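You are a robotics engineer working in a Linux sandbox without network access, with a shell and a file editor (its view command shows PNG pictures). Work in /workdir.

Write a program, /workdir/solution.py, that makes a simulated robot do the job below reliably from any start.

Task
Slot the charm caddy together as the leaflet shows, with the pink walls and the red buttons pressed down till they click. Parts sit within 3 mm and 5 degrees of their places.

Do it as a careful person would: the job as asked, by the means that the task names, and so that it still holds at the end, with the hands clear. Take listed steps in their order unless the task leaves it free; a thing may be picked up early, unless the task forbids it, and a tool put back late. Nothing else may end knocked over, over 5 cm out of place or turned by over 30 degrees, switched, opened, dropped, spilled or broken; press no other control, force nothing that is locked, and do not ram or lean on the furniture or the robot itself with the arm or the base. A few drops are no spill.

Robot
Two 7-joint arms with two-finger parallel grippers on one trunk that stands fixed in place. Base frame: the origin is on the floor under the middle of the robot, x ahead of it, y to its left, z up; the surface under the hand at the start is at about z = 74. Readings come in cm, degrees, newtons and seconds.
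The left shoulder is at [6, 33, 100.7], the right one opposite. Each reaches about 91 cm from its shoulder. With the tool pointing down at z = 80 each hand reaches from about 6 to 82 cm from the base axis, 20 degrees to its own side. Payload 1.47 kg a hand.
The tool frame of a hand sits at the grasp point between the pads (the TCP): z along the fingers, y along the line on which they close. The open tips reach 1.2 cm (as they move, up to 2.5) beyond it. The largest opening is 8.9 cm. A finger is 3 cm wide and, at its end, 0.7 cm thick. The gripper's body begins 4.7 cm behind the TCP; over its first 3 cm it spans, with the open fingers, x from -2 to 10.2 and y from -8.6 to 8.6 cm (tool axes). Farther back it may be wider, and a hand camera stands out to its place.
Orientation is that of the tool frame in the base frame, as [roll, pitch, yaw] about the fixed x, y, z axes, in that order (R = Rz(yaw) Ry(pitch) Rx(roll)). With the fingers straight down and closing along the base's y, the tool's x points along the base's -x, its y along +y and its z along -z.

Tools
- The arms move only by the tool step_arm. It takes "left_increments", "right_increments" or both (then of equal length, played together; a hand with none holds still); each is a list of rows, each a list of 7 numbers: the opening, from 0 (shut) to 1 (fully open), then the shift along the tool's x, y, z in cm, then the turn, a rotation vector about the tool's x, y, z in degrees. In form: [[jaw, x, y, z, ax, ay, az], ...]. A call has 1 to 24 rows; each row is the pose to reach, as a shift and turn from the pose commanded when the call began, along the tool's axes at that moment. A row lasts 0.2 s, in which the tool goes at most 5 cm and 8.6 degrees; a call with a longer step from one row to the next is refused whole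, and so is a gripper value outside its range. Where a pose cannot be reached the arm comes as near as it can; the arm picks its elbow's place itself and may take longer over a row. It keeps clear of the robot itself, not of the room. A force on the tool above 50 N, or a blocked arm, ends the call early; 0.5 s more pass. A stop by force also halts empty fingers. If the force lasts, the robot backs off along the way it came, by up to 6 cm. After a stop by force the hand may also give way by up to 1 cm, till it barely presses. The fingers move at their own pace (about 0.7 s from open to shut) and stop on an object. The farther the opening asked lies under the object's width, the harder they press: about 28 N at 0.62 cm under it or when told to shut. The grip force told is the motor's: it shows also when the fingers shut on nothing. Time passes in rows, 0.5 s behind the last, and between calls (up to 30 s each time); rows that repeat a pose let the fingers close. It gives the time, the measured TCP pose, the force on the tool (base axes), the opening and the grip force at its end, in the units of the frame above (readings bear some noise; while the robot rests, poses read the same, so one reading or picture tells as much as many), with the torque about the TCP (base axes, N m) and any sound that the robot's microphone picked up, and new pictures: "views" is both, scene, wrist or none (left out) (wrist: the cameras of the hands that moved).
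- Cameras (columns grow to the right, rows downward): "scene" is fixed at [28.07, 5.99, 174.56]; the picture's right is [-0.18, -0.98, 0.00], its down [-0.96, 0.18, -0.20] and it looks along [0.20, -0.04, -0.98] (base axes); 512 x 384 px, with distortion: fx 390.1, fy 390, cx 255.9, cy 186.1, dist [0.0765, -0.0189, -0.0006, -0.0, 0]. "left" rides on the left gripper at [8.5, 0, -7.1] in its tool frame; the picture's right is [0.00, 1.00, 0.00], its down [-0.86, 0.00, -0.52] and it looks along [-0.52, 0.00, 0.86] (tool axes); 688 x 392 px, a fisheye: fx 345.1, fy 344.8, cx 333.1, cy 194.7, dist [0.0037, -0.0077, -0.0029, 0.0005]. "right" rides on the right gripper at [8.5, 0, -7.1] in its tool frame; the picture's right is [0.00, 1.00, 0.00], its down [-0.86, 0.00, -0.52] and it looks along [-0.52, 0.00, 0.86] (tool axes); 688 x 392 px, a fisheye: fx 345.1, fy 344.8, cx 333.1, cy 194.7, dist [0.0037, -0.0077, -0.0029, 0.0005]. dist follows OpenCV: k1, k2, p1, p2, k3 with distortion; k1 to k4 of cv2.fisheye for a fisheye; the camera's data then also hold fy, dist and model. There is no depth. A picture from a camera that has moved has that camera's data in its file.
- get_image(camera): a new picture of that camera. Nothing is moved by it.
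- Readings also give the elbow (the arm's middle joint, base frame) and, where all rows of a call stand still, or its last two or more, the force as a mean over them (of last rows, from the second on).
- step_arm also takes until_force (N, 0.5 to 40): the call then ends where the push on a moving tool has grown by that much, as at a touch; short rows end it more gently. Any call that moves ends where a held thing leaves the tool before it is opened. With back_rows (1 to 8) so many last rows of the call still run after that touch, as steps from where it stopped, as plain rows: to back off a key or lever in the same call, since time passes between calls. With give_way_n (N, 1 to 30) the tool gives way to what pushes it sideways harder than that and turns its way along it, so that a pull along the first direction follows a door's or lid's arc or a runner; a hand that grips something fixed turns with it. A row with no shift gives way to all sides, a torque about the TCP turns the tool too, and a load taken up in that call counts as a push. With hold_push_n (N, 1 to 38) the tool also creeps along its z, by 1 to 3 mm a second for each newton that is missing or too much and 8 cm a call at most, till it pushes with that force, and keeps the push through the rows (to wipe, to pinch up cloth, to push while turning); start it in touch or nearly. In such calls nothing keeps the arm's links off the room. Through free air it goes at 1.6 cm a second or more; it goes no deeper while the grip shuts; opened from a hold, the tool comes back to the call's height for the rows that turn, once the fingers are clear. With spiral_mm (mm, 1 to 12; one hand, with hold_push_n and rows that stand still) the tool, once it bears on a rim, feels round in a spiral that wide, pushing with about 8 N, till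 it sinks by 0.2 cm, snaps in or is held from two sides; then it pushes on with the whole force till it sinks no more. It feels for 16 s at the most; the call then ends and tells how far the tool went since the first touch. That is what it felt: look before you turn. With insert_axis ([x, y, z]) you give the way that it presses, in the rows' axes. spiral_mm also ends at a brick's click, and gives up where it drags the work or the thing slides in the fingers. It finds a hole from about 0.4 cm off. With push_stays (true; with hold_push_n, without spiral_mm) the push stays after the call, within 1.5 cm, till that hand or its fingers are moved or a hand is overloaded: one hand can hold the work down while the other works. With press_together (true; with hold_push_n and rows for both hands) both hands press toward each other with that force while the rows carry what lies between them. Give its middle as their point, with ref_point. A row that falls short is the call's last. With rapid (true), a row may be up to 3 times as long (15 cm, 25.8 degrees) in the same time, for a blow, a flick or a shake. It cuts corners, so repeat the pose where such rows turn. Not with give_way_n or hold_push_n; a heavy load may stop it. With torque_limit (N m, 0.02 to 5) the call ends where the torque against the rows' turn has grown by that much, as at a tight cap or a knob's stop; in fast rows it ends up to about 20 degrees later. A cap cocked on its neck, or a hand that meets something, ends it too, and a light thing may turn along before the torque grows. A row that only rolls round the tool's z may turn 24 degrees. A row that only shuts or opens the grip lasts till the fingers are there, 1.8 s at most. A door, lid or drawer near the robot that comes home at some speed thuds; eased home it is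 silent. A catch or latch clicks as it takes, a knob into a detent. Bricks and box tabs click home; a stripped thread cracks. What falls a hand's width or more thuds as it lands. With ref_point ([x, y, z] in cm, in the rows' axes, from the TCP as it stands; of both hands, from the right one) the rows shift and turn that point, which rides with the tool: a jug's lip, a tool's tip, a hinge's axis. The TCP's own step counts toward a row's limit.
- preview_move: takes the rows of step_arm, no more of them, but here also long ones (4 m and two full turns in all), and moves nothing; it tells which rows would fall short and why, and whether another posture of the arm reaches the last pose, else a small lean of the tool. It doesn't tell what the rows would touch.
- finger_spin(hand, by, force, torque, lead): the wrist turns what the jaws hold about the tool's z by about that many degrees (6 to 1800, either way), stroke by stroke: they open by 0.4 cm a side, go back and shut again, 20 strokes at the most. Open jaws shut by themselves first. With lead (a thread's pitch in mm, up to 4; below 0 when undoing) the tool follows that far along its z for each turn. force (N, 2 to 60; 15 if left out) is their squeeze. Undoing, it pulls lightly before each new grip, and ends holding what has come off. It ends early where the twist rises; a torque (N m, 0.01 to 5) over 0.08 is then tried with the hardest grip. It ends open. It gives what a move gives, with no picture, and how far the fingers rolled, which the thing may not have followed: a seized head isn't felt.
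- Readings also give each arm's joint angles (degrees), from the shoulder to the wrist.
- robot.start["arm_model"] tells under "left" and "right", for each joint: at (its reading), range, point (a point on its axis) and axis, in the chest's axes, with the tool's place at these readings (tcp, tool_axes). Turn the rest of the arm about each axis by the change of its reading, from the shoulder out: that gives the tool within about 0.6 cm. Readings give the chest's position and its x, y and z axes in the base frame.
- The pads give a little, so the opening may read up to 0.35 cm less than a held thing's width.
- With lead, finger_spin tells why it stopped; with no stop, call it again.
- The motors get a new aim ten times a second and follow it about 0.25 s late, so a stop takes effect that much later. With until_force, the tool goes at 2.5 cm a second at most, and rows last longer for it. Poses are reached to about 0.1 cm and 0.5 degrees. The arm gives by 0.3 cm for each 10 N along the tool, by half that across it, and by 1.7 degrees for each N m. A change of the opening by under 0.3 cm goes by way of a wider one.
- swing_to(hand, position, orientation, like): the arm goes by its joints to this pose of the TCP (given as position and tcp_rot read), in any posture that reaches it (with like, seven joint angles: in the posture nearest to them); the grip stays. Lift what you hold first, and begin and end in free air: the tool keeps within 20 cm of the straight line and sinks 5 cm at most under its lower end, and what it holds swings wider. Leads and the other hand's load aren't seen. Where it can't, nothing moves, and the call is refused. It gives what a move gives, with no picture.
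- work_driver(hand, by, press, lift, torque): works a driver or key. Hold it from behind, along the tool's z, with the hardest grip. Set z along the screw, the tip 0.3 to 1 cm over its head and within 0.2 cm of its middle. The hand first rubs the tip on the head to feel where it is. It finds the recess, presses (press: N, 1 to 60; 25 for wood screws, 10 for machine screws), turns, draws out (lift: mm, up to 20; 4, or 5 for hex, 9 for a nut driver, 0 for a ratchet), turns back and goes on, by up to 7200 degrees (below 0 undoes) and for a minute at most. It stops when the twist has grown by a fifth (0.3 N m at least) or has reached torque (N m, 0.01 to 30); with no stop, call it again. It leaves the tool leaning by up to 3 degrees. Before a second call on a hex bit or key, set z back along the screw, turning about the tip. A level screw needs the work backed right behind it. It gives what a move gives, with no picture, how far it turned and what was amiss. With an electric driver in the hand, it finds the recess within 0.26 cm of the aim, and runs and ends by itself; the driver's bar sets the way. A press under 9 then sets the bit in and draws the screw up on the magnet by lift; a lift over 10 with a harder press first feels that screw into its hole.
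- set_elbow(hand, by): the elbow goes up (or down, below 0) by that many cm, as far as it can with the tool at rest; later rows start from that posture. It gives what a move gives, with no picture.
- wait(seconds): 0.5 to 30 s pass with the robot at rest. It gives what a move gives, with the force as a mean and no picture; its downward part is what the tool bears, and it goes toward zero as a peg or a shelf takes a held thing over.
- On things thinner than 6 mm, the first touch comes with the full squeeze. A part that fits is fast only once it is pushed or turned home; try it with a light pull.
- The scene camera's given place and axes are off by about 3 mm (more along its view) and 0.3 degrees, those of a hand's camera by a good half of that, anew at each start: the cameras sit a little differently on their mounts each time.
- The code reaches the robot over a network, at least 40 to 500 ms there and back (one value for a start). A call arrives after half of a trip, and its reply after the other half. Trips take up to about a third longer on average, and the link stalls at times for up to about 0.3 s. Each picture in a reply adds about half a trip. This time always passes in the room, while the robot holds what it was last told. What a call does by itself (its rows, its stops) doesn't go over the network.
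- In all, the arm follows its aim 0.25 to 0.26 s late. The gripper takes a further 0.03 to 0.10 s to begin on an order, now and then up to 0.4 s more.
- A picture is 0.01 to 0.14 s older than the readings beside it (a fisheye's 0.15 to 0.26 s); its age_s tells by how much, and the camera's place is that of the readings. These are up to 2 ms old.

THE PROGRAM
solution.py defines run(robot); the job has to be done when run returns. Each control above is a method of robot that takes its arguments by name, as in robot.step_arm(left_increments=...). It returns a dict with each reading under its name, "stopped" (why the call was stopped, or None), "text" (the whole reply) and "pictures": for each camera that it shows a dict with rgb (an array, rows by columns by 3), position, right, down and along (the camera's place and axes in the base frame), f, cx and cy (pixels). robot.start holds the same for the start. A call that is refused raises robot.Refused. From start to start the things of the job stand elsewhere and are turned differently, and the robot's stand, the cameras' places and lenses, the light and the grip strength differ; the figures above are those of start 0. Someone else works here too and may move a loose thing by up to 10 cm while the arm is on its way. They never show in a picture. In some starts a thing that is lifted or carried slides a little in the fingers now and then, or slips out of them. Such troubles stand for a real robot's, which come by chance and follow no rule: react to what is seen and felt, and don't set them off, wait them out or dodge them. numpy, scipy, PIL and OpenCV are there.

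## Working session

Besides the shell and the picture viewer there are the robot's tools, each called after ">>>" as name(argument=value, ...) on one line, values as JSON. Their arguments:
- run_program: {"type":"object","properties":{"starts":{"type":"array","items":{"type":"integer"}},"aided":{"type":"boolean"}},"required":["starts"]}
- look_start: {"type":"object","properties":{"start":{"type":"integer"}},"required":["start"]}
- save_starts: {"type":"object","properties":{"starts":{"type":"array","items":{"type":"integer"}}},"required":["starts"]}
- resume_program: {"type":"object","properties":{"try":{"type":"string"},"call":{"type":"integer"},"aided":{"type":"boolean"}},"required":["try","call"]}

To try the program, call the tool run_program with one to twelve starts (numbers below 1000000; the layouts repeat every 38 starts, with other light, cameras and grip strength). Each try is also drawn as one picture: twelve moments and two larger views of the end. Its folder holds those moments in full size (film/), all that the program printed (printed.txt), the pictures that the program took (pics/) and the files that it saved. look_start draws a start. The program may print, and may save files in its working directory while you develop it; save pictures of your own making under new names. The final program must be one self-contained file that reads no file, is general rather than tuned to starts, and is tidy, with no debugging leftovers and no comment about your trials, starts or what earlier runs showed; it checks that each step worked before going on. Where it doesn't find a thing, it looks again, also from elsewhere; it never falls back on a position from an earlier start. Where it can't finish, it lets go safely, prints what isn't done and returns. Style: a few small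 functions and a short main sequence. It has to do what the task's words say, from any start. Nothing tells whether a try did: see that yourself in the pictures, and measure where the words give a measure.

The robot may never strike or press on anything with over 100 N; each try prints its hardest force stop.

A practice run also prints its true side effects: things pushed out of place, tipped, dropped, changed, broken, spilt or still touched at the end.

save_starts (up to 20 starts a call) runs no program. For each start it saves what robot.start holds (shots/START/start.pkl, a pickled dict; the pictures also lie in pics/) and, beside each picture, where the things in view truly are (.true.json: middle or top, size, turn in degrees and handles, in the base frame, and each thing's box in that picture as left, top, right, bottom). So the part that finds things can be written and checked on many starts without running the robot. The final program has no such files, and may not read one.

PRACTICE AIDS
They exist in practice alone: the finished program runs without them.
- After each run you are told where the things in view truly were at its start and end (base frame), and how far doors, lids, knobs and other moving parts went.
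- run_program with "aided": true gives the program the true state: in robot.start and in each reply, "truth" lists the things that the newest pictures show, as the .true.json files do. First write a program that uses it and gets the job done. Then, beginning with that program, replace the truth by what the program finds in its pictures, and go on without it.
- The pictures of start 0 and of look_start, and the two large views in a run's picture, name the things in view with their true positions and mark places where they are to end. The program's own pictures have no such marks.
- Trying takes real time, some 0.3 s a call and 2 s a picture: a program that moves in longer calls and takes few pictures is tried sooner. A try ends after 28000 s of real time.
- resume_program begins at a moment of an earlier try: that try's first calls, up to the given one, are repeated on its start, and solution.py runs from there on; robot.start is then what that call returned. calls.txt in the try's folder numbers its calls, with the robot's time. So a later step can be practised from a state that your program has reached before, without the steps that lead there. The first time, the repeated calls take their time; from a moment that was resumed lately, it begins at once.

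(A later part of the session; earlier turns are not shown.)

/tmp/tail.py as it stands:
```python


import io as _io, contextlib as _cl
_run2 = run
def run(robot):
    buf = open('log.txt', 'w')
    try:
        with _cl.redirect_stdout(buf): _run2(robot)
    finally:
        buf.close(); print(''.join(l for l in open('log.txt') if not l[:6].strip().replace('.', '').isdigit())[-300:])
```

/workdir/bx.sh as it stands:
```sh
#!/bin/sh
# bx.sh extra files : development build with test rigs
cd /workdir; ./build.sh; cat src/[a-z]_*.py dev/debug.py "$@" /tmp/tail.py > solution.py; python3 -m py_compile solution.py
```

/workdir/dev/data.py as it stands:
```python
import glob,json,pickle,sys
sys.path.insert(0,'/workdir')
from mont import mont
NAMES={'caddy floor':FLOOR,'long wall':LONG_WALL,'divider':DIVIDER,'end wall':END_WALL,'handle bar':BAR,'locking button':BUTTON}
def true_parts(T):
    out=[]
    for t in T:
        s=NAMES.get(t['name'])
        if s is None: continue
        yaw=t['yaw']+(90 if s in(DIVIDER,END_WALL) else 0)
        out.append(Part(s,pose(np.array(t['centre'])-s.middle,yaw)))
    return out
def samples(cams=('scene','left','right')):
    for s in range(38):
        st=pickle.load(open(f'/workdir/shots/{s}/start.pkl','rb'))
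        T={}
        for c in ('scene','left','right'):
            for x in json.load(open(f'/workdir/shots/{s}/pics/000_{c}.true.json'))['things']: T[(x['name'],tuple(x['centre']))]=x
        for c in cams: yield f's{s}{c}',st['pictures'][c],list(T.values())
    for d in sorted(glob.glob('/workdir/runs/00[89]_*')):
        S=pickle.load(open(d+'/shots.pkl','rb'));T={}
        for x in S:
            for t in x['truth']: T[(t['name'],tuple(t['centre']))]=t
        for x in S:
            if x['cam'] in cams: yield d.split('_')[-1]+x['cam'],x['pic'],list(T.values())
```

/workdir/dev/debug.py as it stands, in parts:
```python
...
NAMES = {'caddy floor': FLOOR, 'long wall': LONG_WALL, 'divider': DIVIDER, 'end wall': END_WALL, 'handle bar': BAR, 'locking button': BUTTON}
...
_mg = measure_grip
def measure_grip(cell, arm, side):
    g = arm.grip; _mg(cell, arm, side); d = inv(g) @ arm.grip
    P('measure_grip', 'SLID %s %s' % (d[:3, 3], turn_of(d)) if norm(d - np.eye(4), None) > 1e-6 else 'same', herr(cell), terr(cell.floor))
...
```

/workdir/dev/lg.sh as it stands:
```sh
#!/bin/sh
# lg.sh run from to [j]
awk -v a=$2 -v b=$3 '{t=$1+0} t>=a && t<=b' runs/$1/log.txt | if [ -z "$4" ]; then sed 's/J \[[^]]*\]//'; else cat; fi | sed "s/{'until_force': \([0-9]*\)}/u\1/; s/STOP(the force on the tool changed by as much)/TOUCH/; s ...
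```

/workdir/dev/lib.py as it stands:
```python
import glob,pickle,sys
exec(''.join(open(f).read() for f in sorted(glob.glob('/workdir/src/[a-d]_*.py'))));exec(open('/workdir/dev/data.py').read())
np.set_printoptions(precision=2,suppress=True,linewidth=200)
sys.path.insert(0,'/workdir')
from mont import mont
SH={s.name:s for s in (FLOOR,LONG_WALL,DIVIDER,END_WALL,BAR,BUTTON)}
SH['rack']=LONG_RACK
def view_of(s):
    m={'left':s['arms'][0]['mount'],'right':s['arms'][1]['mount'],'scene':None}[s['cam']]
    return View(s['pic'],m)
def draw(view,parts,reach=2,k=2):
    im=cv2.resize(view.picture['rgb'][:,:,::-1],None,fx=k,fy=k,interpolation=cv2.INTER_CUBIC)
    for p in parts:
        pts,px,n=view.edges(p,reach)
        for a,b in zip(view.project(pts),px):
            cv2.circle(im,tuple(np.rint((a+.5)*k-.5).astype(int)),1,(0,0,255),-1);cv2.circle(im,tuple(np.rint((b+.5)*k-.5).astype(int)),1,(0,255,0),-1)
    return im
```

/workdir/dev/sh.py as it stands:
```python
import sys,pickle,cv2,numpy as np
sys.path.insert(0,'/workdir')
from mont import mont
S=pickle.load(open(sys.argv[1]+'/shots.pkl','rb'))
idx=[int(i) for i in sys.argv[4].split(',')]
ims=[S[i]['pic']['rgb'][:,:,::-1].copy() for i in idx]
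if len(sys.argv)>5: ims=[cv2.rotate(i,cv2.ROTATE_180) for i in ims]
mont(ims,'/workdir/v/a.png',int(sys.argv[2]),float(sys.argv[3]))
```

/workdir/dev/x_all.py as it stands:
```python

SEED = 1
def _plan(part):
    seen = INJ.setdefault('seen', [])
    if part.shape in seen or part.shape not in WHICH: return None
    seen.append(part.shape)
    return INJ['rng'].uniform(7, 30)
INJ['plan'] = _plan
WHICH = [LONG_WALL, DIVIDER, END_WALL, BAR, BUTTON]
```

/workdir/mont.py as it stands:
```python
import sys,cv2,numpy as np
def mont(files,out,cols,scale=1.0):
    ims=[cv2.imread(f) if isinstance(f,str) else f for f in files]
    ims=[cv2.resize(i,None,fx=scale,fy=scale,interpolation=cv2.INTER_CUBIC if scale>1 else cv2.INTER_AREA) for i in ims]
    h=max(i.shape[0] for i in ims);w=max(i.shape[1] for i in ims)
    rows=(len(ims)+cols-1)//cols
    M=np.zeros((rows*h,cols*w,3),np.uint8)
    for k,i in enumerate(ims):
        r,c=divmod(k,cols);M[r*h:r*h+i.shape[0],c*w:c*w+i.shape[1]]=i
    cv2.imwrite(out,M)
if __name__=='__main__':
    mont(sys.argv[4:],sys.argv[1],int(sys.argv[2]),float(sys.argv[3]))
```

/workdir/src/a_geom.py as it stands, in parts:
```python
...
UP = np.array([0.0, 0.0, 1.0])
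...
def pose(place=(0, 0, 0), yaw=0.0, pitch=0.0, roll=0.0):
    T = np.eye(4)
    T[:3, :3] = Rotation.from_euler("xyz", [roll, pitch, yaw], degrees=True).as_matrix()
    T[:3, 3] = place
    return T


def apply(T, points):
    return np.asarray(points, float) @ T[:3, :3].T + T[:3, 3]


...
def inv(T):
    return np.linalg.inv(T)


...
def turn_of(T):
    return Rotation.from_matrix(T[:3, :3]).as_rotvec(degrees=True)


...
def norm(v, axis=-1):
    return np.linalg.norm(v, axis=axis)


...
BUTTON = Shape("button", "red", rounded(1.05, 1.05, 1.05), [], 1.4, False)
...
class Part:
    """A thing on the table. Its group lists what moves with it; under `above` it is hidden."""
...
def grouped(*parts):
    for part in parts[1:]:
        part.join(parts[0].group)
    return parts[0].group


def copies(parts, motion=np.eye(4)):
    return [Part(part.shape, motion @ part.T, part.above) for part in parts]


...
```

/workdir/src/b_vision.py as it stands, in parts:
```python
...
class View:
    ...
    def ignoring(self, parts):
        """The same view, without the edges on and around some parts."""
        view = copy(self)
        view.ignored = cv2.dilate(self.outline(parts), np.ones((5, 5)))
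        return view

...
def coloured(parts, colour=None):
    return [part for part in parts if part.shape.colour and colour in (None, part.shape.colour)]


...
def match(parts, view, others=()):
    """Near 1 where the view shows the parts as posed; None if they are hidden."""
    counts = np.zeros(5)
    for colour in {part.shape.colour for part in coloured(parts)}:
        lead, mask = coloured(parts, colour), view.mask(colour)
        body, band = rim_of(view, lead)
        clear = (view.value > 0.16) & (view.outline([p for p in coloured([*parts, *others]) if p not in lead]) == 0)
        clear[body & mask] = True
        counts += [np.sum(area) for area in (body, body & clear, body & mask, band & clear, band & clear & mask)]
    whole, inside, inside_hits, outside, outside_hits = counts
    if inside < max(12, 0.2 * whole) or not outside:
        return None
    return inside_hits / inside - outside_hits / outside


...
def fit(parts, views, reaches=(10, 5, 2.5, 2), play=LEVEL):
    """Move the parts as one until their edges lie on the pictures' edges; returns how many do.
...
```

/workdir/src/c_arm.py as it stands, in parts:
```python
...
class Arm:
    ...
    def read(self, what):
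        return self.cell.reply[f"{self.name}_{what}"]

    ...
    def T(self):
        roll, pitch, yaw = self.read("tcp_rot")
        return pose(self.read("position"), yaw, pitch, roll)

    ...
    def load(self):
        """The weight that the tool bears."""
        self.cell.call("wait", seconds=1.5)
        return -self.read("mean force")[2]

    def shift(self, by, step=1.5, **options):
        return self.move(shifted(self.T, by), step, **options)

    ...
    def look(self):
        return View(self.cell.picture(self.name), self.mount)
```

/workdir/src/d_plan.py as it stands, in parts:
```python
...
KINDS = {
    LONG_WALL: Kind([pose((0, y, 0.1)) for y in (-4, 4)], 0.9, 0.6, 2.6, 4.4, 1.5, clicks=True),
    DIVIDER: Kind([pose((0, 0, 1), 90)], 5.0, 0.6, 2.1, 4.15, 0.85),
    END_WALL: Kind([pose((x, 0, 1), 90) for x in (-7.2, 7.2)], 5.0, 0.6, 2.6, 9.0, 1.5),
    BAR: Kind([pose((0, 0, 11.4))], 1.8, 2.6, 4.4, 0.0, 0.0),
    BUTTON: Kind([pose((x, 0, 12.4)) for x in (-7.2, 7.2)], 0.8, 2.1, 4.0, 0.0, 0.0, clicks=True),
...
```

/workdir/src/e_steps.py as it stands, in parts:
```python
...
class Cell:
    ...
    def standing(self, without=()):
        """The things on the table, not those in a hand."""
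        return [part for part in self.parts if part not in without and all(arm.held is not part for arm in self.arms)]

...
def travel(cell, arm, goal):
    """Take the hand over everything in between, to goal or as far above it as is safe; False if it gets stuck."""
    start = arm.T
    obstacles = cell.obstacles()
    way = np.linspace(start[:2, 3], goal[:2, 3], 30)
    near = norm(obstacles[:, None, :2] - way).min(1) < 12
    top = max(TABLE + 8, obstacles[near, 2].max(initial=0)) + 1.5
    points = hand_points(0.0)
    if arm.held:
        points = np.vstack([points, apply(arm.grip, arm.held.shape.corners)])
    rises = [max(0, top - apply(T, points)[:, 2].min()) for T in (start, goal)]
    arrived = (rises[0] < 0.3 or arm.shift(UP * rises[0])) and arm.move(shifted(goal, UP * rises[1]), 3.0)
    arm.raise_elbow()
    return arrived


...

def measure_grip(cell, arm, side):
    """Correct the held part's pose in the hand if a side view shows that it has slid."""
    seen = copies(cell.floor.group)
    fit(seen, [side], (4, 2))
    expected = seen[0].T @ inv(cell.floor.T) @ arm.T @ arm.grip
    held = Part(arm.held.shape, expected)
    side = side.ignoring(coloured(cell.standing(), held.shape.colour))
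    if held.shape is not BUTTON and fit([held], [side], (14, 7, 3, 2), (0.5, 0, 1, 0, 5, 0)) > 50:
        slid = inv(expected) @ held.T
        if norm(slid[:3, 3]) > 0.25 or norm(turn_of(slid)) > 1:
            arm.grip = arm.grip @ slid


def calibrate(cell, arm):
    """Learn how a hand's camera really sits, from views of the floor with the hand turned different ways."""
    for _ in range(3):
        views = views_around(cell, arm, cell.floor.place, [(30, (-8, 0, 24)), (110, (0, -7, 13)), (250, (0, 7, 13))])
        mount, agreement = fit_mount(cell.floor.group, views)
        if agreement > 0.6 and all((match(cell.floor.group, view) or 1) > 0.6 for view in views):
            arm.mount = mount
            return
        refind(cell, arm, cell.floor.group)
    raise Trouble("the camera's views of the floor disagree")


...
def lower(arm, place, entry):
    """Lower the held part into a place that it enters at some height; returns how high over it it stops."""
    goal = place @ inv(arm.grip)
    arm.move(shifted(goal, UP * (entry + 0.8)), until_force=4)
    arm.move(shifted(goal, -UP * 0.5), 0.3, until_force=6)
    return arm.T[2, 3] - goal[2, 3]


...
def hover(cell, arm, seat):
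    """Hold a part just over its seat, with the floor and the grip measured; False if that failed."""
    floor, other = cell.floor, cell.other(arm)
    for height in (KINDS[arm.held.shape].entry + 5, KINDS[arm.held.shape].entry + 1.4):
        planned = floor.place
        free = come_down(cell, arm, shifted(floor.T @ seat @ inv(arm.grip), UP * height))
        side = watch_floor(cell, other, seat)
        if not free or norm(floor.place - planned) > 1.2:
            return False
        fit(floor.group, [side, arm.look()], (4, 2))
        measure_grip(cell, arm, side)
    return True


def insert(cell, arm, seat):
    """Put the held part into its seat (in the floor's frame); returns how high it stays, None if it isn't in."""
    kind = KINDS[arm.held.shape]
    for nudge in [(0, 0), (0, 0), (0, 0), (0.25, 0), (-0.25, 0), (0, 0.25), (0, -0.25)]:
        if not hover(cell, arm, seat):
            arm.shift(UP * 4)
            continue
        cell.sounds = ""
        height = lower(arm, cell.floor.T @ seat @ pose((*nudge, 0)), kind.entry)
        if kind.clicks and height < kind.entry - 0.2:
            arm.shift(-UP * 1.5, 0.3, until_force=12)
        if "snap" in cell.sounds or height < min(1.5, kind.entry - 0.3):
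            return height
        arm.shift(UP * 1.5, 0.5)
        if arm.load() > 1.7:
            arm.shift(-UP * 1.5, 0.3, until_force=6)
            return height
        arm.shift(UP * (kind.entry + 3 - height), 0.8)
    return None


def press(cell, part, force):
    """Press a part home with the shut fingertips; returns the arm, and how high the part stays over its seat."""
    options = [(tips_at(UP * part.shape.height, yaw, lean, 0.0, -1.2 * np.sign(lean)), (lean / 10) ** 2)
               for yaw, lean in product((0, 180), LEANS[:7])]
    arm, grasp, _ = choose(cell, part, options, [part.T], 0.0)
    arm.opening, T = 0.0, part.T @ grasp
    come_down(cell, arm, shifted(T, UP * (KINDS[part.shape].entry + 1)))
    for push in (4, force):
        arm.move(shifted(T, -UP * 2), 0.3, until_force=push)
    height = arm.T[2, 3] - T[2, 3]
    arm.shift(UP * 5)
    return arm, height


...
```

View /workdir/runs/014_start6/film.png

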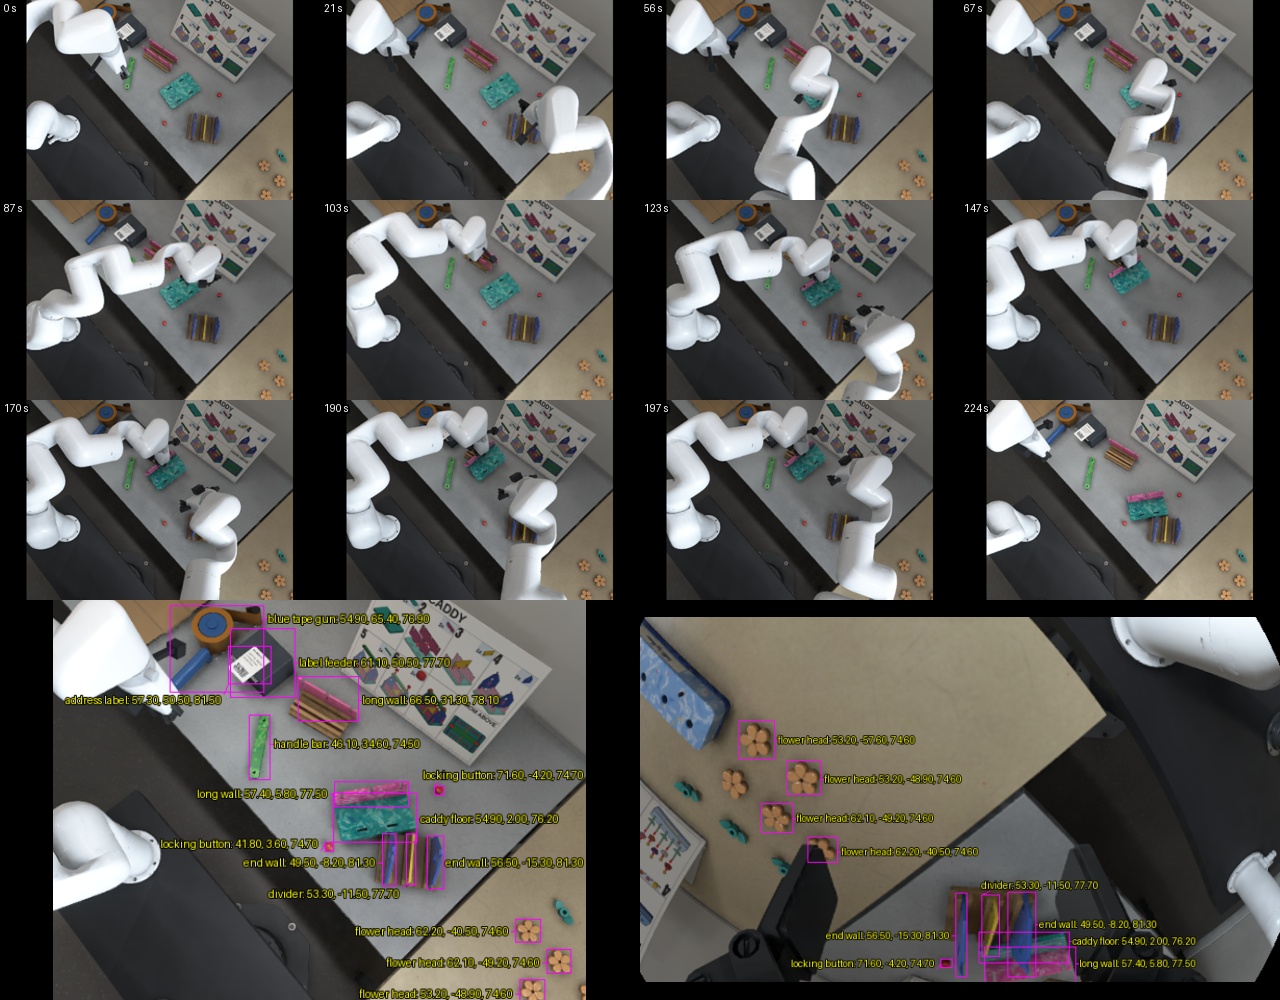

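```bash
cd /workdir && grep -h DROPPED runs/01[1-4]*/log.txt | awk '{$1="";print}' | sed 's/\[[^]]*\]//' | sort | uniq -c; cat dev/t_mg.py
python3 - <<'E'
p='/workdir/src/e_steps.py';s=open(p).read()
def rep(a,b,n=1):
    global s
    assert s.count(a)>=1,a
    s=s.replace(a,b) if n==0 else s.replace(a,b,n)
old=s[s.index('def measure_grip'):s.index('def calibrate')]
rep(old,'''def measure_grip(cell, arm, side):
    """Correct the held part's pose in the hand if a side view shows that it has slid."""
    shape, seen, others = arm.held.shape, copies(cell.floor.group), cell.standing()
    fit(seen, [side], (4, 2))
    expected = seen[0].T @ inv(cell.floor.T) @ arm.T @ arm.grip
    side = side.ignoring(coloured(others, shape.colour))

    def merit(slide):
        return (match([Part(shape, expected @ pose(slide))], side, others) or 0) + 0.04 * (not any(slide))

    slides = product(range(-8, 9), [0], range(-3, 2) if shape.standing else [0])
    held = Part(shape, expected @ pose((0, 0, 0) if merit((0, 0, 0)) > 0.9 else max(slides, key=merit)))
    if fit([held], [side], (14, 7, 3, 2), (1, 0, 1, 0, 5, 0)) > 50:
        slid = inv(expected) @ held.T
        if norm(slid[:3, 3]) > 0.25 or norm(turn_of(slid)) > 1:
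            arm.grip = arm.grip @ slid


''')
rep('''        measure_grip(cell, arm, side)
''','''        if arm.held.shape is not BUTTON:
            measure_grip(cell, arm, side)
''')
old=s[s.index('    kind = KINDS[arm.held.shape]\n    for nudge'):s.index('def press(')]
rep(old,'''    kind, cell.sounds = KINDS[arm.held.shape], ""
    for nudge in [(0, 0), (0, 0), (0, 0), (0.25, 0), (-0.25, 0), (0, 0.25), (0, -0.25)]:
        height = kind.entry
        if hover(cell, arm, seat):
            cell.sounds = ""
            height = lower(arm, cell.floor.T @ seat @ pose((*nudge, 0)), kind.entry)
            if kind.clicks and height < kind.entry - 0.2:
                arm.shift(-UP * 1.5, 0.3, until_force=12)
            if "snap" in cell.sounds or height < min(1.5, kind.entry - 0.3):
                return height
        arm.shift(UP * 1.5, 0.5)
        if arm.load() > 1.7:
            arm.shift(-UP * 1.5, 0.3, until_force=6)
            return height
        arm.shift(UP * (kind.entry + 3 - height), 0.8)
    return None


''')
rep('''        points = np.vstack([points, apply(arm.grip, arm.held.shape.corners)])
''','''        slack = 2.0 * UP * arm.held.shape.standing
        points = np.vstack([points, apply(arm.grip, arm.held.shape.corners - slack)])
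''')
open(p,'w').write(s)
p='/workdir/src/b_vision.py';s=open(p).read()
rep('''        clear[body & mask] = True
        counts += [np.sum(area) for area in (body, body & clear, body & mask, band & clear, band & clear & mask)]''',
'''        clear = (clear | body & mask) & (view.ignored == 0)
        counts += [np.sum(area) for area in (body, body & clear, body & clear & mask, band & clear, band & clear & mask)]''')
open(p,'w').write(s)
E
```

```text
     14  DROPPED  None None
      1  DROPPED  None snap
     33  DROPPED  None thud
      1  DROPPED  stopped in row 10 (left hand): the held thing left the tool; the commanded pose is now the measured one thud
exec(open('/workdir/dev/lib.py').read())
import time
def cases():
    for run in sorted(glob.glob('runs/01[2-9]*')+glob.glob('runs/0[2-9]*')):
        S=pickle.load(open(run+'/shots.pkl','rb'))
        for i,s in enumerate(S):
            if s['cam']=='scene' or not s['truth']: continue
            a=s['arms'][s['cam']=='left']
            if a['held'] is None or s['parts'][a['held']][0]=='button': continue
            yield run,i,s,a
rng=np.random.default_rng(0)
def estimate(expected,shape,view,twins):
    view.blind=cv2.dilate(view.outline(twins),np.ones((5,5)))>0 if BLIND else None
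    best,most=None,0
    for reaches in HYP:
        h=Part(shape,expected)
        n=fit([h],[view],reaches,(0.5,0,1,0,5,0))
        if n>most*1.1: best,most=h.T,n
    return best,most
_e=View.edges
def edges(self,part,reach):
    p,px,n=_e(self,part,reach)
    if getattr(self,'blind',None) is not None and len(p):
        q=np.clip(np.rint(px).astype(int),0,self.size-1); k=~self.blind[q[:,1],q[:,0]]
        return p[k],px[k],n[k]
    return p,px,n
View.edges=edges
C=list(cases());print(len(C))
for BLIND,HYP in ((0,[(14,7,3,2)]),(1,[(14,7,3,2)]),(0,[(3,2),(7,3,2),(14,7,3,2)]),(1,[(3,2),(7,3,2),(14,7,3,2)])):
  rng=np.random.default_rng(0);E={0:[],1:[]}
  for run,i,s,a in C:
    v=view_of(s); shape=SH[s['parts'][a['held']][0]]
    parts=[Part(SH[n],T,ab) for n,T,ab in s['parts']]
    fl=[parts[j] for j in s['placed']]; seen=copies(fl); fit(seen,[v],(4,2))
    corr=seen[0].T@inv(fl[0].T)
    exp=a['T']@a['grip']
    t=min([t for t in s['truth'] if NAMES.get(t['name']) is shape],key=lambda t:norm(t['centre']-apply(exp,shape.middle)))
    if norm(t['centre']-apply(exp,shape.middle))>0.25 or t['tilt']>1: continue
    tw=[p for j,p in enumerate(parts) if p.shape is shape and j!=a['held']]
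    for big in (0,1):
        d=pose((rng.normal()*.3,0,rng.uniform(.2,1.2)),0,rng.uniform(-6,6)) if big else np.eye(4)
        T,n=estimate(corr@exp@d,shape,v,tw)
        if n<=40: E[big].append((9,9,9,n,run[5:],i,shape.name));continue
        e=exp[:3,:3].T@(apply(inv(corr)@T,shape.middle)-t['centre'])
        E[big].append((e[0],e[2],turn_of(inv(corr@exp)@T)[1],n,run[5:],i,shape.name))
  for big in (0,1):
    A=np.array([e[:4] for e in E[big]]); bad=(np.abs(A[:,:3])>[.25,.3,1.2]).any(1)
    print(BLIND,len(HYP),'big' if big else 'none',len(A),'bad',bad.sum(),'sd',A[~bad].std(0),'mean',A[~bad].mean(0),'min n',A[:,3].min(),[(e[4:],np.round(e[:4],1).tolist()) for e,b in zip(E[big],bad) if b][:4])
```

```bash
cd /workdir && cat > dev/t_mg2.py <<'E'
exec(open('/workdir/dev/lib.py').read());exec(open('/workdir/src/e_steps.py').read())
import time,types
rng=np.random.default_rng(0);E={0:[],1:[]};t0=time.time();n=0
for run in sys.argv[1:]:
    S=pickle.load(open(run+'/shots.pkl','rb'))
    for i,s in enumerate(S):
        if s['cam']=='scene' or not s['truth']: continue
        a=s['arms'][s['cam']=='left']
        if a['held'] is None or s['parts'][a['held']][0]=='button': continue
        v=view_of(s); parts=[Part(SH[n_],T,ab) for n_,T,ab in s['parts']]; held=parts[a['held']]; shape=held.shape
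        fl=grouped(*[parts[j] for j in s['placed']]); exp=a['T']@a['grip']
        t=min([t for t in s['truth'] if NAMES.get(t['name']) is shape],key=lambda t:norm(t['centre']-apply(exp,shape.middle)))
        if t['tilt']>2 or (run.endswith('14_start6') and i>13): continue
        cell=types.SimpleNamespace(floor=fl[0],standing=lambda:[p for p in parts if p is not held])
        for big in (0,1):
            d=pose((rng.uniform(-5,5)*(rng.random()<.5),0,rng.uniform(0,2.8)*shape.standing),0,rng.uniform(-4,4)) if big else np.eye(4)
            arm=types.SimpleNamespace(T=a['T'],grip=a['grip']@d,held=held)
            measure_grip(cell,arm,v);n+=1
            e=exp[:3,:3].T@(apply(arm.T@arm.grip,shape.middle)-t['centre'])
            E[big].append((e[0],e[2],turn_of(inv(exp)@arm.T@arm.grip)[1],run[5:],i,shape.name,d[[0,2],3].round(1).tolist()))
for big in (0,1):
    A=np.array([e[:3] for e in E[big]]); bad=(np.abs(A)>[.3,.35,1.5]).any(1)
    print('big' if big else 'none',len(A),'bad',bad.sum(),'sd',A[~bad].std(0),'mean',A[~bad].mean(0))
    for e,b in zip(E[big],bad):
        if b: print('   ',e[3:],np.round(e[:3],2))
print((time.time()-t0)/n)
E
python3 dev/t_mg2.py runs/014* runs/012_start0 runs/012_start22
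```

```text
none 106 bad 2 sd [0.11 0.07 0.11] mean [-0.06 -0.04 -0.01]
    ('014_start4', 18, 'long wall', [0.0, 0.0]) [-0.47  0.08  0.68]
    ('012_start22', 39, 'end wall', [0.0, 0.0]) [-0.08 -0.09  2.64]
big 106 bad 3 sd [0.09 0.08 0.36] mean [ 0.   -0.06  0.06]
    ('014_start4', 18, 'long wall', [-0.0, 0.6]) [-0.47  0.08  0.71]
    ('014_start6', 11, 'long wall', [-1.8, 1.9]) [-1.94 -0.09 -0.04]
    ('012_start22', 39, 'end wall', [-0.0, 2.7]) [-0.08 -0.09  2.71]
1.031489002254774
```

```bash
cd /workdir && python3 dev/sh.py runs/014_start4 2 1 18,20 r; dev/lg.sh 014_start4 150 168 | cut -c1-170;  dev/lg.sh 014_start4 190 206 | cut -c1-170
```

```text
 151.4 . l 11 [56.45 3.68 88.82] y80 e0.30/0.3 F [0.4, 0.3, -0.5] g0.62 held ERR[long wall [ 0.09 -0.04 0.01] 0.2 tilt0]
 153.8 . l 4 [56.17 3.61 85.38] y81 e0.09/0.4 F [-0.1, -1.3, 0.2] g0.62 u4 held ERR[long wall [ 0.1 0.04 -0.03] -0.4 tilt0]
 153.8 lookout [ 40.14 -15.57 98. ] y50.0 facing 0.50 apart 25
 157.7 . r 15 [ 40.14 -15.58 98.32] y50 e0.32/0.3 F [-0.3, 1.0, 0.0] g8.87 held ERR[long wall [ 0.09 0.04 -0.02] -0.4 tilt0]
 157.7 pic 18 right held ERR[long wall [ 0.09 0.04 -0.02] -0.4 tilt0]
 157.7 sighting match 0.97 [60.13 2.84 74. ] y80.1 ERR[floor [-0.06 -0.04 0. ] -0.9 tilt0] ERR[long wall [-0.15 0. -0.05] -0.9 tilt0]
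 157.7 pic 19 left held ERR[long wall [ 0.09 0.04 -0.02] -0.4 tilt0]
 157.7 measure_grip SLID [-0.35 -0. 0.02] [0. 1.33 0. ] held ERR[long wall [-0.2 0.04 -0.01] -0.4 tilt0] ERR[floor [-0. 0.03 0. ] -0.2 tilt0]
 161.7 . l 4 [56.08 3.84 81.99] y81 e0.17/0.4 F [-1.2, -0.3, -0.8] g0.62 u4 held ERR[long wall [-0.21 0.03 -0.01] -0.4 tilt1]
 161.7 lookout [ 40.05 -15.61 98. ] y50.0 facing 0.51 apart 25
 161.7 pic 20 right held ERR[long wall [-0.21 0.03 -0.01] -0.4 tilt1]
 161.7 sighting match 0.87 [60.12 2.87 74. ] y79.9 ERR[floor [-0.03 -0.03 0. ] -1.1 tilt0] ERR[long wall [-0.14 0.02 -0.05] -1.1 tilt0]
 161.7 pic 21 left held ERR[long wall [-0.21 0.03 -0.01] -0.4 tilt1]
 161.7 measure_grip SLID [0.28 0. 0.02] [-0. 0.13 -0. ] held ERR[long wall [0.08 0.03 0.01] -0.4 tilt1] ERR[floor [0.07 0.03 0. ] -0.1 tilt0]
 165.0 . l 3 [56.12 3.47 81.21] y81 e0.08/0.4 F [0.0, -0.4, -2.0] g0.62 u4 held ERR[long wall [ 0.15 -0. 0.03] 0.1 tilt2]
 167.4 . l 10 [56.08 3.39 79.6 ] y81 e0.59/0.3 F [0.1, 0.3, -0.9] g0.62 u6 TOUCH snap held ERR[long wall [0.05 0.03 0.02] 0.1 tilt0]
 167.4 lower 0.07
 190.9 . r 4 [ 57.54 -20.88 91.56] y176 e0.12/0.1 F [-0.3, -0.7, -0.1] g2.08 
 194.7 . r 5 [ 57.18 -20.8 84.8 ] y176 e0.31/0.4 F [-0.4, -0.2, -0.1] g2.08 u4 
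 194.7 pic 24 right 
 194.7 sighting match 0.78 [ 59. -21.04 75.2 ] y-4.3 ERR[divider [-0.1 -0.05 0. ] -0.3 tilt0]
 196.7 . r 3 [ 57.54 -20.86 84.39] y176 e0.10/0.5 F [0.2, 0.8, 0.7] g2.08 u4 
 196.7 < take_aim TrueERR[divider [-0.09 -0.03 0. ] -0.3 tilt0]
 198.8 . r 7 [ 57.55 -21.05 81.85] y176 e0.16/0.5 F [-0.8, 0.4, 0.7] g2.08 u4 
 200.7 . r 7 [ 57.55 -21.01 81.34] y176 e0.51/0.1 F [-0.7, -0.3, 0.5] g2.08 u3 TOUCH 
 202.0 . r 3 [ 57.64 -21.1 81.35] y176 e0.17/0.1 F [0.2, 0.4, 0.7] g2.08 
 203.9 . r 6 [ 57.69 -21.09 84.37] y176 e0.05/0.0 F [-1.0, 0.0, 0.0] g2.08 
 203.9 grip False
 203.9 choose right lean -27 at [ 60.7 -21.15 80.73] y175.7 goal [58.3 2.88 80.53] y-9.7
 203.9 > take_aim right divider 
```

View /workdir/v/a.png

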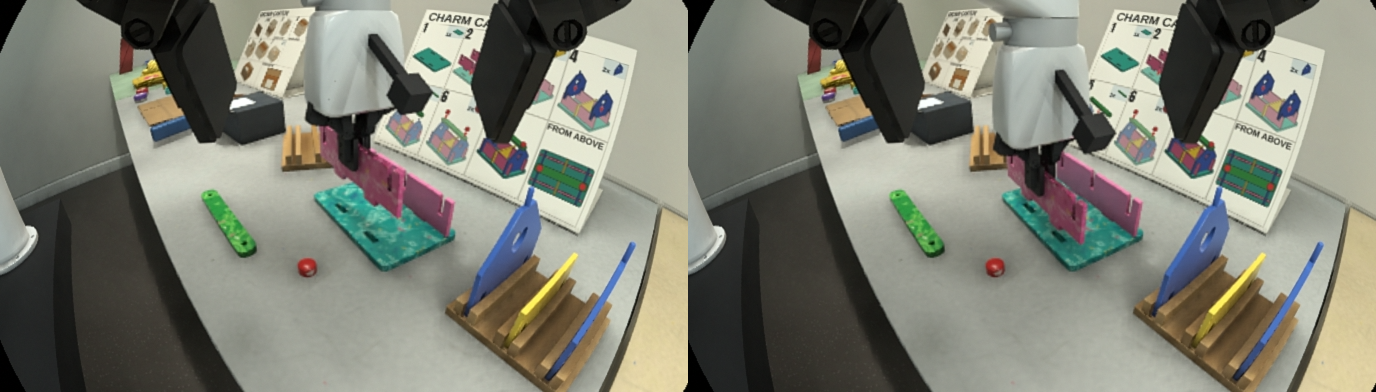

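```bash
cd /workdir && python3 - <<'E'
p='/workdir/src/e_steps.py';s=open(p).read()
def rep(a,b,n=1):
    global s
    assert s.count(a)>=1,a
    s=s.replace(a,b) if n==0 else s.replace(a,b,n)
old=s[s.index('def measure_grip'):s.index('def calibrate')]
rep(old,'''def measure_grip(cell, arm, side, own):
    """Correct the held part's pose in the hand if a side view and the hand's own show that it has slid."""
    shape, seen, others = arm.held.shape, copies(cell.floor.group), cell.standing()
    fit(seen, [side], (4, 2))
    side.camera = cell.floor.T @ inv(seen[0].T) @ side.camera
    side, own = [view.ignoring(coloured(others, shape.colour)) for view in (side, own)]
    expected = arm.T @ arm.grip

    def merit(slide):
        return (match([Part(shape, expected @ pose(slide))], side, others) or 0) + 0.04 * (not any(slide))

    slides = product(range(-8, 9), [0], range(-3, 2) if shape.standing else [0])
    held = Part(shape, expected @ pose((0, 0, 0) if merit((0, 0, 0)) > 0.9 else max(slides, key=merit)))
    fit([held], [side], (14, 7, 3), (1, 0, 1, 0, 5, 0))
    if fit([held], [side, own], (6, 3, 2), (1, 0.1, 1, 0, 5, 0)) > 50:
        slid = inv(expected) @ held.T
        if norm(slid[:3, 3]) > 0.25 or norm(turn_of(slid)) > 1:
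            arm.grip = arm.grip @ slid


''')
rep('''        fit(floor.group, [side, arm.look()], (4, 2))
''','''        own = arm.look()
        fit(floor.group, [side, own], (4, 2))
''')
rep("measure_grip(cell, arm, side)\n    return","measure_grip(cell, arm, side, own)\n    return")
open(p,'w').write(s)
p='/workdir/dev/debug.py';s=open(p).read()
rep("def measure_grip(cell, arm, side):","def measure_grip(cell, arm, *v):");rep("_mg(cell, arm, side)","_mg(cell, arm, *v)")
open(p,'w').write(s)
p='/workdir/dev/t_mg2.py';s=open(p).read()
rep("        v=view_of(s); parts","        if i+1>=len(S) or S[i+1]['clock']-s['clock']>1 or S[i+1]['cam'] in('scene',s['cam']): continue\n        v=view_of(s); own=view_of(S[i+1]); parts")
rep("        cell=types","        fit(fl,[v],(4,2));fit(fl,[v,own],(4,2))\n        cell=types")
rep("measure_grip(cell,arm,v)","measure_grip(cell,arm,copy(v),own)")
open(p,'w').write(s)
E
python3 dev/t_mg2.py runs/014* runs/012_start0 runs/012_start22
```

```text
none 105 bad 2 sd [0.11 0.06 0.18] mean [-0.06 -0.05 -0.02]
    ('014_start4', 18, 'long wall', [0.0, 0.0]) [ 0.21 -0.1   1.72]
    ('012_start22', 39, 'end wall', [0.0, 0.0]) [-0.02 -0.08  1.67]
big 105 bad 2 sd [0.08 0.08 0.41] mean [-0.01 -0.07  0.05]
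    ('014_start4', 18, 'long wall', [-0.0, 0.6]) [ 0.21 -0.1   1.73]
    ('012_start22', 39, 'end wall', [-0.0, 0.7]) [-0.02 -0.08  1.68]
1.2643123876480828
```

```bash
cd /workdir && cp -r src src_v4 && ./bx.sh dev/inject.py dev/x_all.py && echo ok
```

```text
ok
```

>>> run_program(starts=[12,13,14,15], aided=true)

```text
start 12: the program ran to its end; ended at 1082 s after 351 calls; force stops 0; side effects: none; picture: runs/015_start12/film.png
truly, at the start (base frame, cm): caddy floor middle [64.0, 12.0, 74.5], turned -90.0 degrees; divider middle [70.4, -8.7, 77.7], turned -63.0 degrees; end wall middle [72.7, -13.2, 81.3], turned -63.0 degrees; end wall middle [68.1, -4.3, 81.3], turned -63.0 degrees; handle bar middle [54.6, 28.6, 74.5], turned -20.0 degrees; long wall middle [69.0, 32.4, 78.1], turned -87.0 degrees; long wall middle [74.0, 32.7, 78.1], turned -87.0 degrees; locking button middle [47.2, 14.0, 74.7], turned -28.0 degrees; locking button middle [75.9, 13.8, 74.7], turned 105.0 degrees; address label middle [62.3, 55.5, 81.5], turned -90.0 degrees; slotted block middle [71.5, 32.5, 75.5], turned -87.0 degrees; label feeder middle [66.1, 55.5, 77.7], turned -90.0 degrees; flower head middle [58.1, -52.7, 74.6], turned -59.0 degrees; flower head middle [58.2, -44.0, 74.6], turned 3.0 degrees; flower head middle [67.2, -52.3, 74.6], turned 34.0 degrees; flower head middle [67.0, -44.2, 74.6], turned -90.0 degrees
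truly, at the end (base frame, cm): caddy floor middle [54.0, 3.2, 74.5], turned -114.0 degrees; divider middle [70.4, -8.7, 77.7], turned -63.0 degrees; end wall middle [72.7, -13.2, 81.3], turned -63.0 degrees; end wall middle [68.1, -4.3, 81.3], turned -63.0 degrees; handle bar middle [54.6, 28.6, 74.5], turned -20.0 degrees; long wall middle [71.2, 33.7, 78.4], turned -86.0 degrees; long wall middle [74.2, 32.7, 78.2], turned -86.0 degrees; locking button middle [47.2, 14.0, 74.7], turned -28.0 degrees; locking button middle [75.9, 13.8, 74.7], turned 105.0 degrees; flower head middle [58.2, -44.0, 74.6], turned 3.0 degrees; address label middle [62.3, 55.5, 81.5], turned -90.0 degrees; flower head middle [58.1, -52.7, 74.6], turned -59.0 degrees; label feeder middle [66.1, 55.5, 77.7], turned -90.0 degrees
Not finished: the long wall could not be fitted. Still to be fitted: long wall, long wall, divider, end wall, end wall, handle bar, button, button.
cpu 317 s, pictures 99

start 13: the program ran to its end; ended at 1159 s after 366 calls; force stops 0; side effects: none; picture: runs/015_start13/film.png
truly, at the start (base frame, cm): caddy floor middle [59.0, 7.0, 74.5], turned -90.0 degrees; divider middle [65.4, -14.9, 77.7], turned -80.0 degrees; end wall middle [66.2, -19.8, 81.3], turned -80.0 degrees; end wall middle [64.5, -10.0, 81.3], turned -80.0 degrees; handle bar middle [42.6, 2.0, 74.5], turned 118.0 degrees; long wall middle [58.3, 31.1, 78.1], turned -91.0 degrees; long wall middle [63.3, 31.1, 78.1], turned -91.0 degrees; locking button middle [48.3, -23.0, 74.7], turned 176.0 degrees; locking button middle [72.0, 9.2, 74.7], turned -109.0 degrees; flower head middle [53.1, -57.7, 74.6], turned -59.0 degrees; slotted block middle [60.8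, 31.1, 75.5], turned -91.0 degrees; flower head middle [53.2, -49.0, 74.6], turned 3.0 degrees; flower head middle [62.2, -57.3, 74.6], turned 34.0 degrees; address label middle [57.3, 50.5, 81.5], turned -90.0 degrees; flower head middle [62.0, -49.2, 74.6], turned -90.0 degrees; leaf collar middle [71.0, -65.0, 74.7], turned -78.0 degrees
truly, at the end (base frame, cm): caddy floor middle [59.2, 6.8, 74.5], turned -92.0 degrees; divider middle [63.2, -5.2, 74.3], turned 176.0 degrees; end wall middle [66.6, -22.6, 81.3], turned -83.0 degrees; end wall middle [66.7, -12.9, 81.3], turned -83.0 degrees; handle bar middle [42.6, 2.0, 74.5], turned 118.0 degrees; long wall middle [63.2, 6.7, 77.1], turned -92.0 degrees; long wall middle [55.3, 6.9, 77.1], turned -92.0 degrees; locking button middle [48.3, -23.0, 74.7], turned 176.0 degrees; locking button middle [72.0, 9.2, 74.7], turned -109.0 degrees; address label middle [57.3, 50.5, 81.5], turned -90.0 degrees; flower head middle [53.2, -49.0, 74.6], turned 3.0 degrees; flower head middle [53.1, -57.7, 74.6], turned -59.0 degrees; label feeder middle [61.1, 50.5, 77.7], turned -90.0 degrees; slotted block middle [60.7, 31.1, 75.5], turned -91.0 degrees; flower head middle [62.2, -40.6, 74.6], turned -28.0 degrees; flower head middle [62.0, -49.2, 74.6], turned -90.0 degrees
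Not finished: the divider could not be fitted. Still to be fitted: divider, end wall, end wall, handle bar, button, button.
cpu 324 s, pictures 117

start 14: the program ran to its end; ended at 738 s after 290 calls; force stops 0; side effects: none; picture: runs/015_start14/film.png
truly, at the start (base frame, cm): caddy floor middle [62.4, -0.4, 74.5], turned -98.0 degrees; divider middle [63.7, -24.8, 77.7], turned -82.0 degrees; end wall middle [64.4, -29.7, 81.3], turned -82.0 degrees; end wall middle [62.9, -19.8, 81.3], turned -82.0 degrees; handle bar middle [45.0, 3.9, 74.5], turned -142.0 degrees; long wall middle [64.2, 21.1, 78.1], turned -113.0 degrees; long wall middle [68.8, 19.2, 78.1], turned -113.0 degrees; locking button middle [38.5, -12.2, 74.7], turned -71.0 degrees; locking button middle [43.3, -10.2, 74.7], turned -32.0 degrees; slotted block middle [66.5, 20.2, 75.5], turned -113.0 degrees; address label middle [57.3, 40.5, 81.5], turned -90.0 degrees; slotted block middle [63.7, -24.8, 75.5], turned 8.0 degrees; label feeder middle [61.1, 40.5, 77.7], turned -90.0 degrees
truly, at the end (base frame, cm): caddy floor middle [62.7, -0.5, 74.5], turned -98.0 degrees; divider middle [63.6, -21.8, 79.5], turned -84.0 degrees; end wall middle [64.3, -31.5, 81.3], turned -84.0 degrees; end wall middle [63.2, -21.3, 81.3], turned -84.0 degrees; handle bar middle [45.0, 3.9, 74.5], turned -142.0 degrees; long wall middle [58.8, 0.1, 77.1], turned -98.0 degrees; long wall middle [66.7, -1.1, 77.1], turned 82.0 degrees; locking button middle [38.5, -12.2, 74.7], turned -71.0 degrees; locking button middle [43.3, -10.2, 74.7], turned -32.0 degrees; address label middle [57.3, 40.5, 81.5], turned -90.0 degrees; label feeder middle [61.1, 40.5, 77.7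], turned -90.0 degrees; blue tape gun middle [54.9, 55.4, 76.9], turned 10.0 degrees; flower head middle [53.2, -58.9, 74.6], turned 3.0 degrees; flower head middle [62.2, -50.5, 74.6], turned -28.0 degrees; flower head middle [53.2, -67.6, 74.6], turned -59.0 degrees; brown carton right bottom flap middle [45.2, 73.5, 74.4], turned to -0.0 degrees (shut 90.0, open 0.0)
truly, parts that move: brown carton right bottom flap turns from 90 (shut) to 0 (open) degrees: -0 at the start, -0 to -0 on the way, -0 at the end
Not finished: the divider could not be fitted. Still to be fitted: divider, end wall, end wall, handle bar, button, button.
cpu 129 s, pictures 67

start 15: the program ran to its end; ended at 579 s after 210 calls; force stops 0; side effects: none; picture: runs/015_start15/film.png
truly, at the start (base frame, cm): caddy floor middle [63.5, 8.1, 74.5], turned 120.0 degrees; divider middle [69.1, -12.4, 77.7], turned -100.0 degrees; end wall middle [68.2, -17.3, 81.3], turned -100.0 degrees; end wall middle [70.0, -7.5, 81.3], turned -100.0 degrees; handle bar middle [47.6, 33.0, 74.5], turned 114.0 degrees; long wall middle [60.1, 30.7, 78.1], turned -80.0 degrees; long wall middle [65.0, 31.6, 78.1], turned -80.0 degrees; locking button middle [43.6, -3.7, 74.7], turned 117.0 degrees; locking button middle [80.3, -20.3, 74.7], turned 66.0 degrees; slotted block middle [62.5, 31.2, 75.5], turned -80.0 degrees; address label middle [62.3, 50.5, 81.5], turned -90.0 degrees; label feeder middle [66.1, 50.5, 77.7], turned -90.0 degrees; flower head middle [58.1, -57.7, 74.6], turned -59.0 degrees; flower head middle [58.2, -49.0, 74.6], turned 3.0 degrees; flower head middle [67.2, -57.3, 74.6], turned 34.0 degrees; flower head middle [67.0, -49.2, 74.6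], turned -90.0 degrees
truly, at the end (base frame, cm): caddy floor middle [63.5, 8.1, 74.5], turned 120.0 degrees; divider middle [69.1, -12.4, 77.7], turned -100.0 degrees; end wall middle [68.2, -17.3, 81.3], turned -100.0 degrees; end wall middle [70.0, -7.5, 81.3], turned -100.0 degrees; handle bar middle [47.6, 33.0, 74.5], turned 114.0 degrees; long wall middle [62.5, 31.5, 78.1], turned -80.0 degrees; long wall middle [64.9, 31.7, 78.1], turned -80.0 degrees; locking button middle [43.6, -3.7, 74.7], turned 117.0 degrees; locking button middle [80.3, -20.3, 74.7], turned 66.0 degrees; address label middle [62.3, 50.5, 81.5], turned -90.0 degrees; flower head middle [58.2, -49.0, 74.6], turned 3.0 degrees; flower head middle [58.1, -57.7, 74.6], turned -59.0 degrees; slotted block middle [62.5, 31.2, 75.5], turned -80.0 degrees; label feeder middle [66.1, 50.5, 77.7], turned -90.0 degrees
Not finished: the long wall could not be fitted. Still to be fitted: long wall, long wall, divider, end wall, end wall, handle bar, button, button.
cpu 164 s, pictures 64
```

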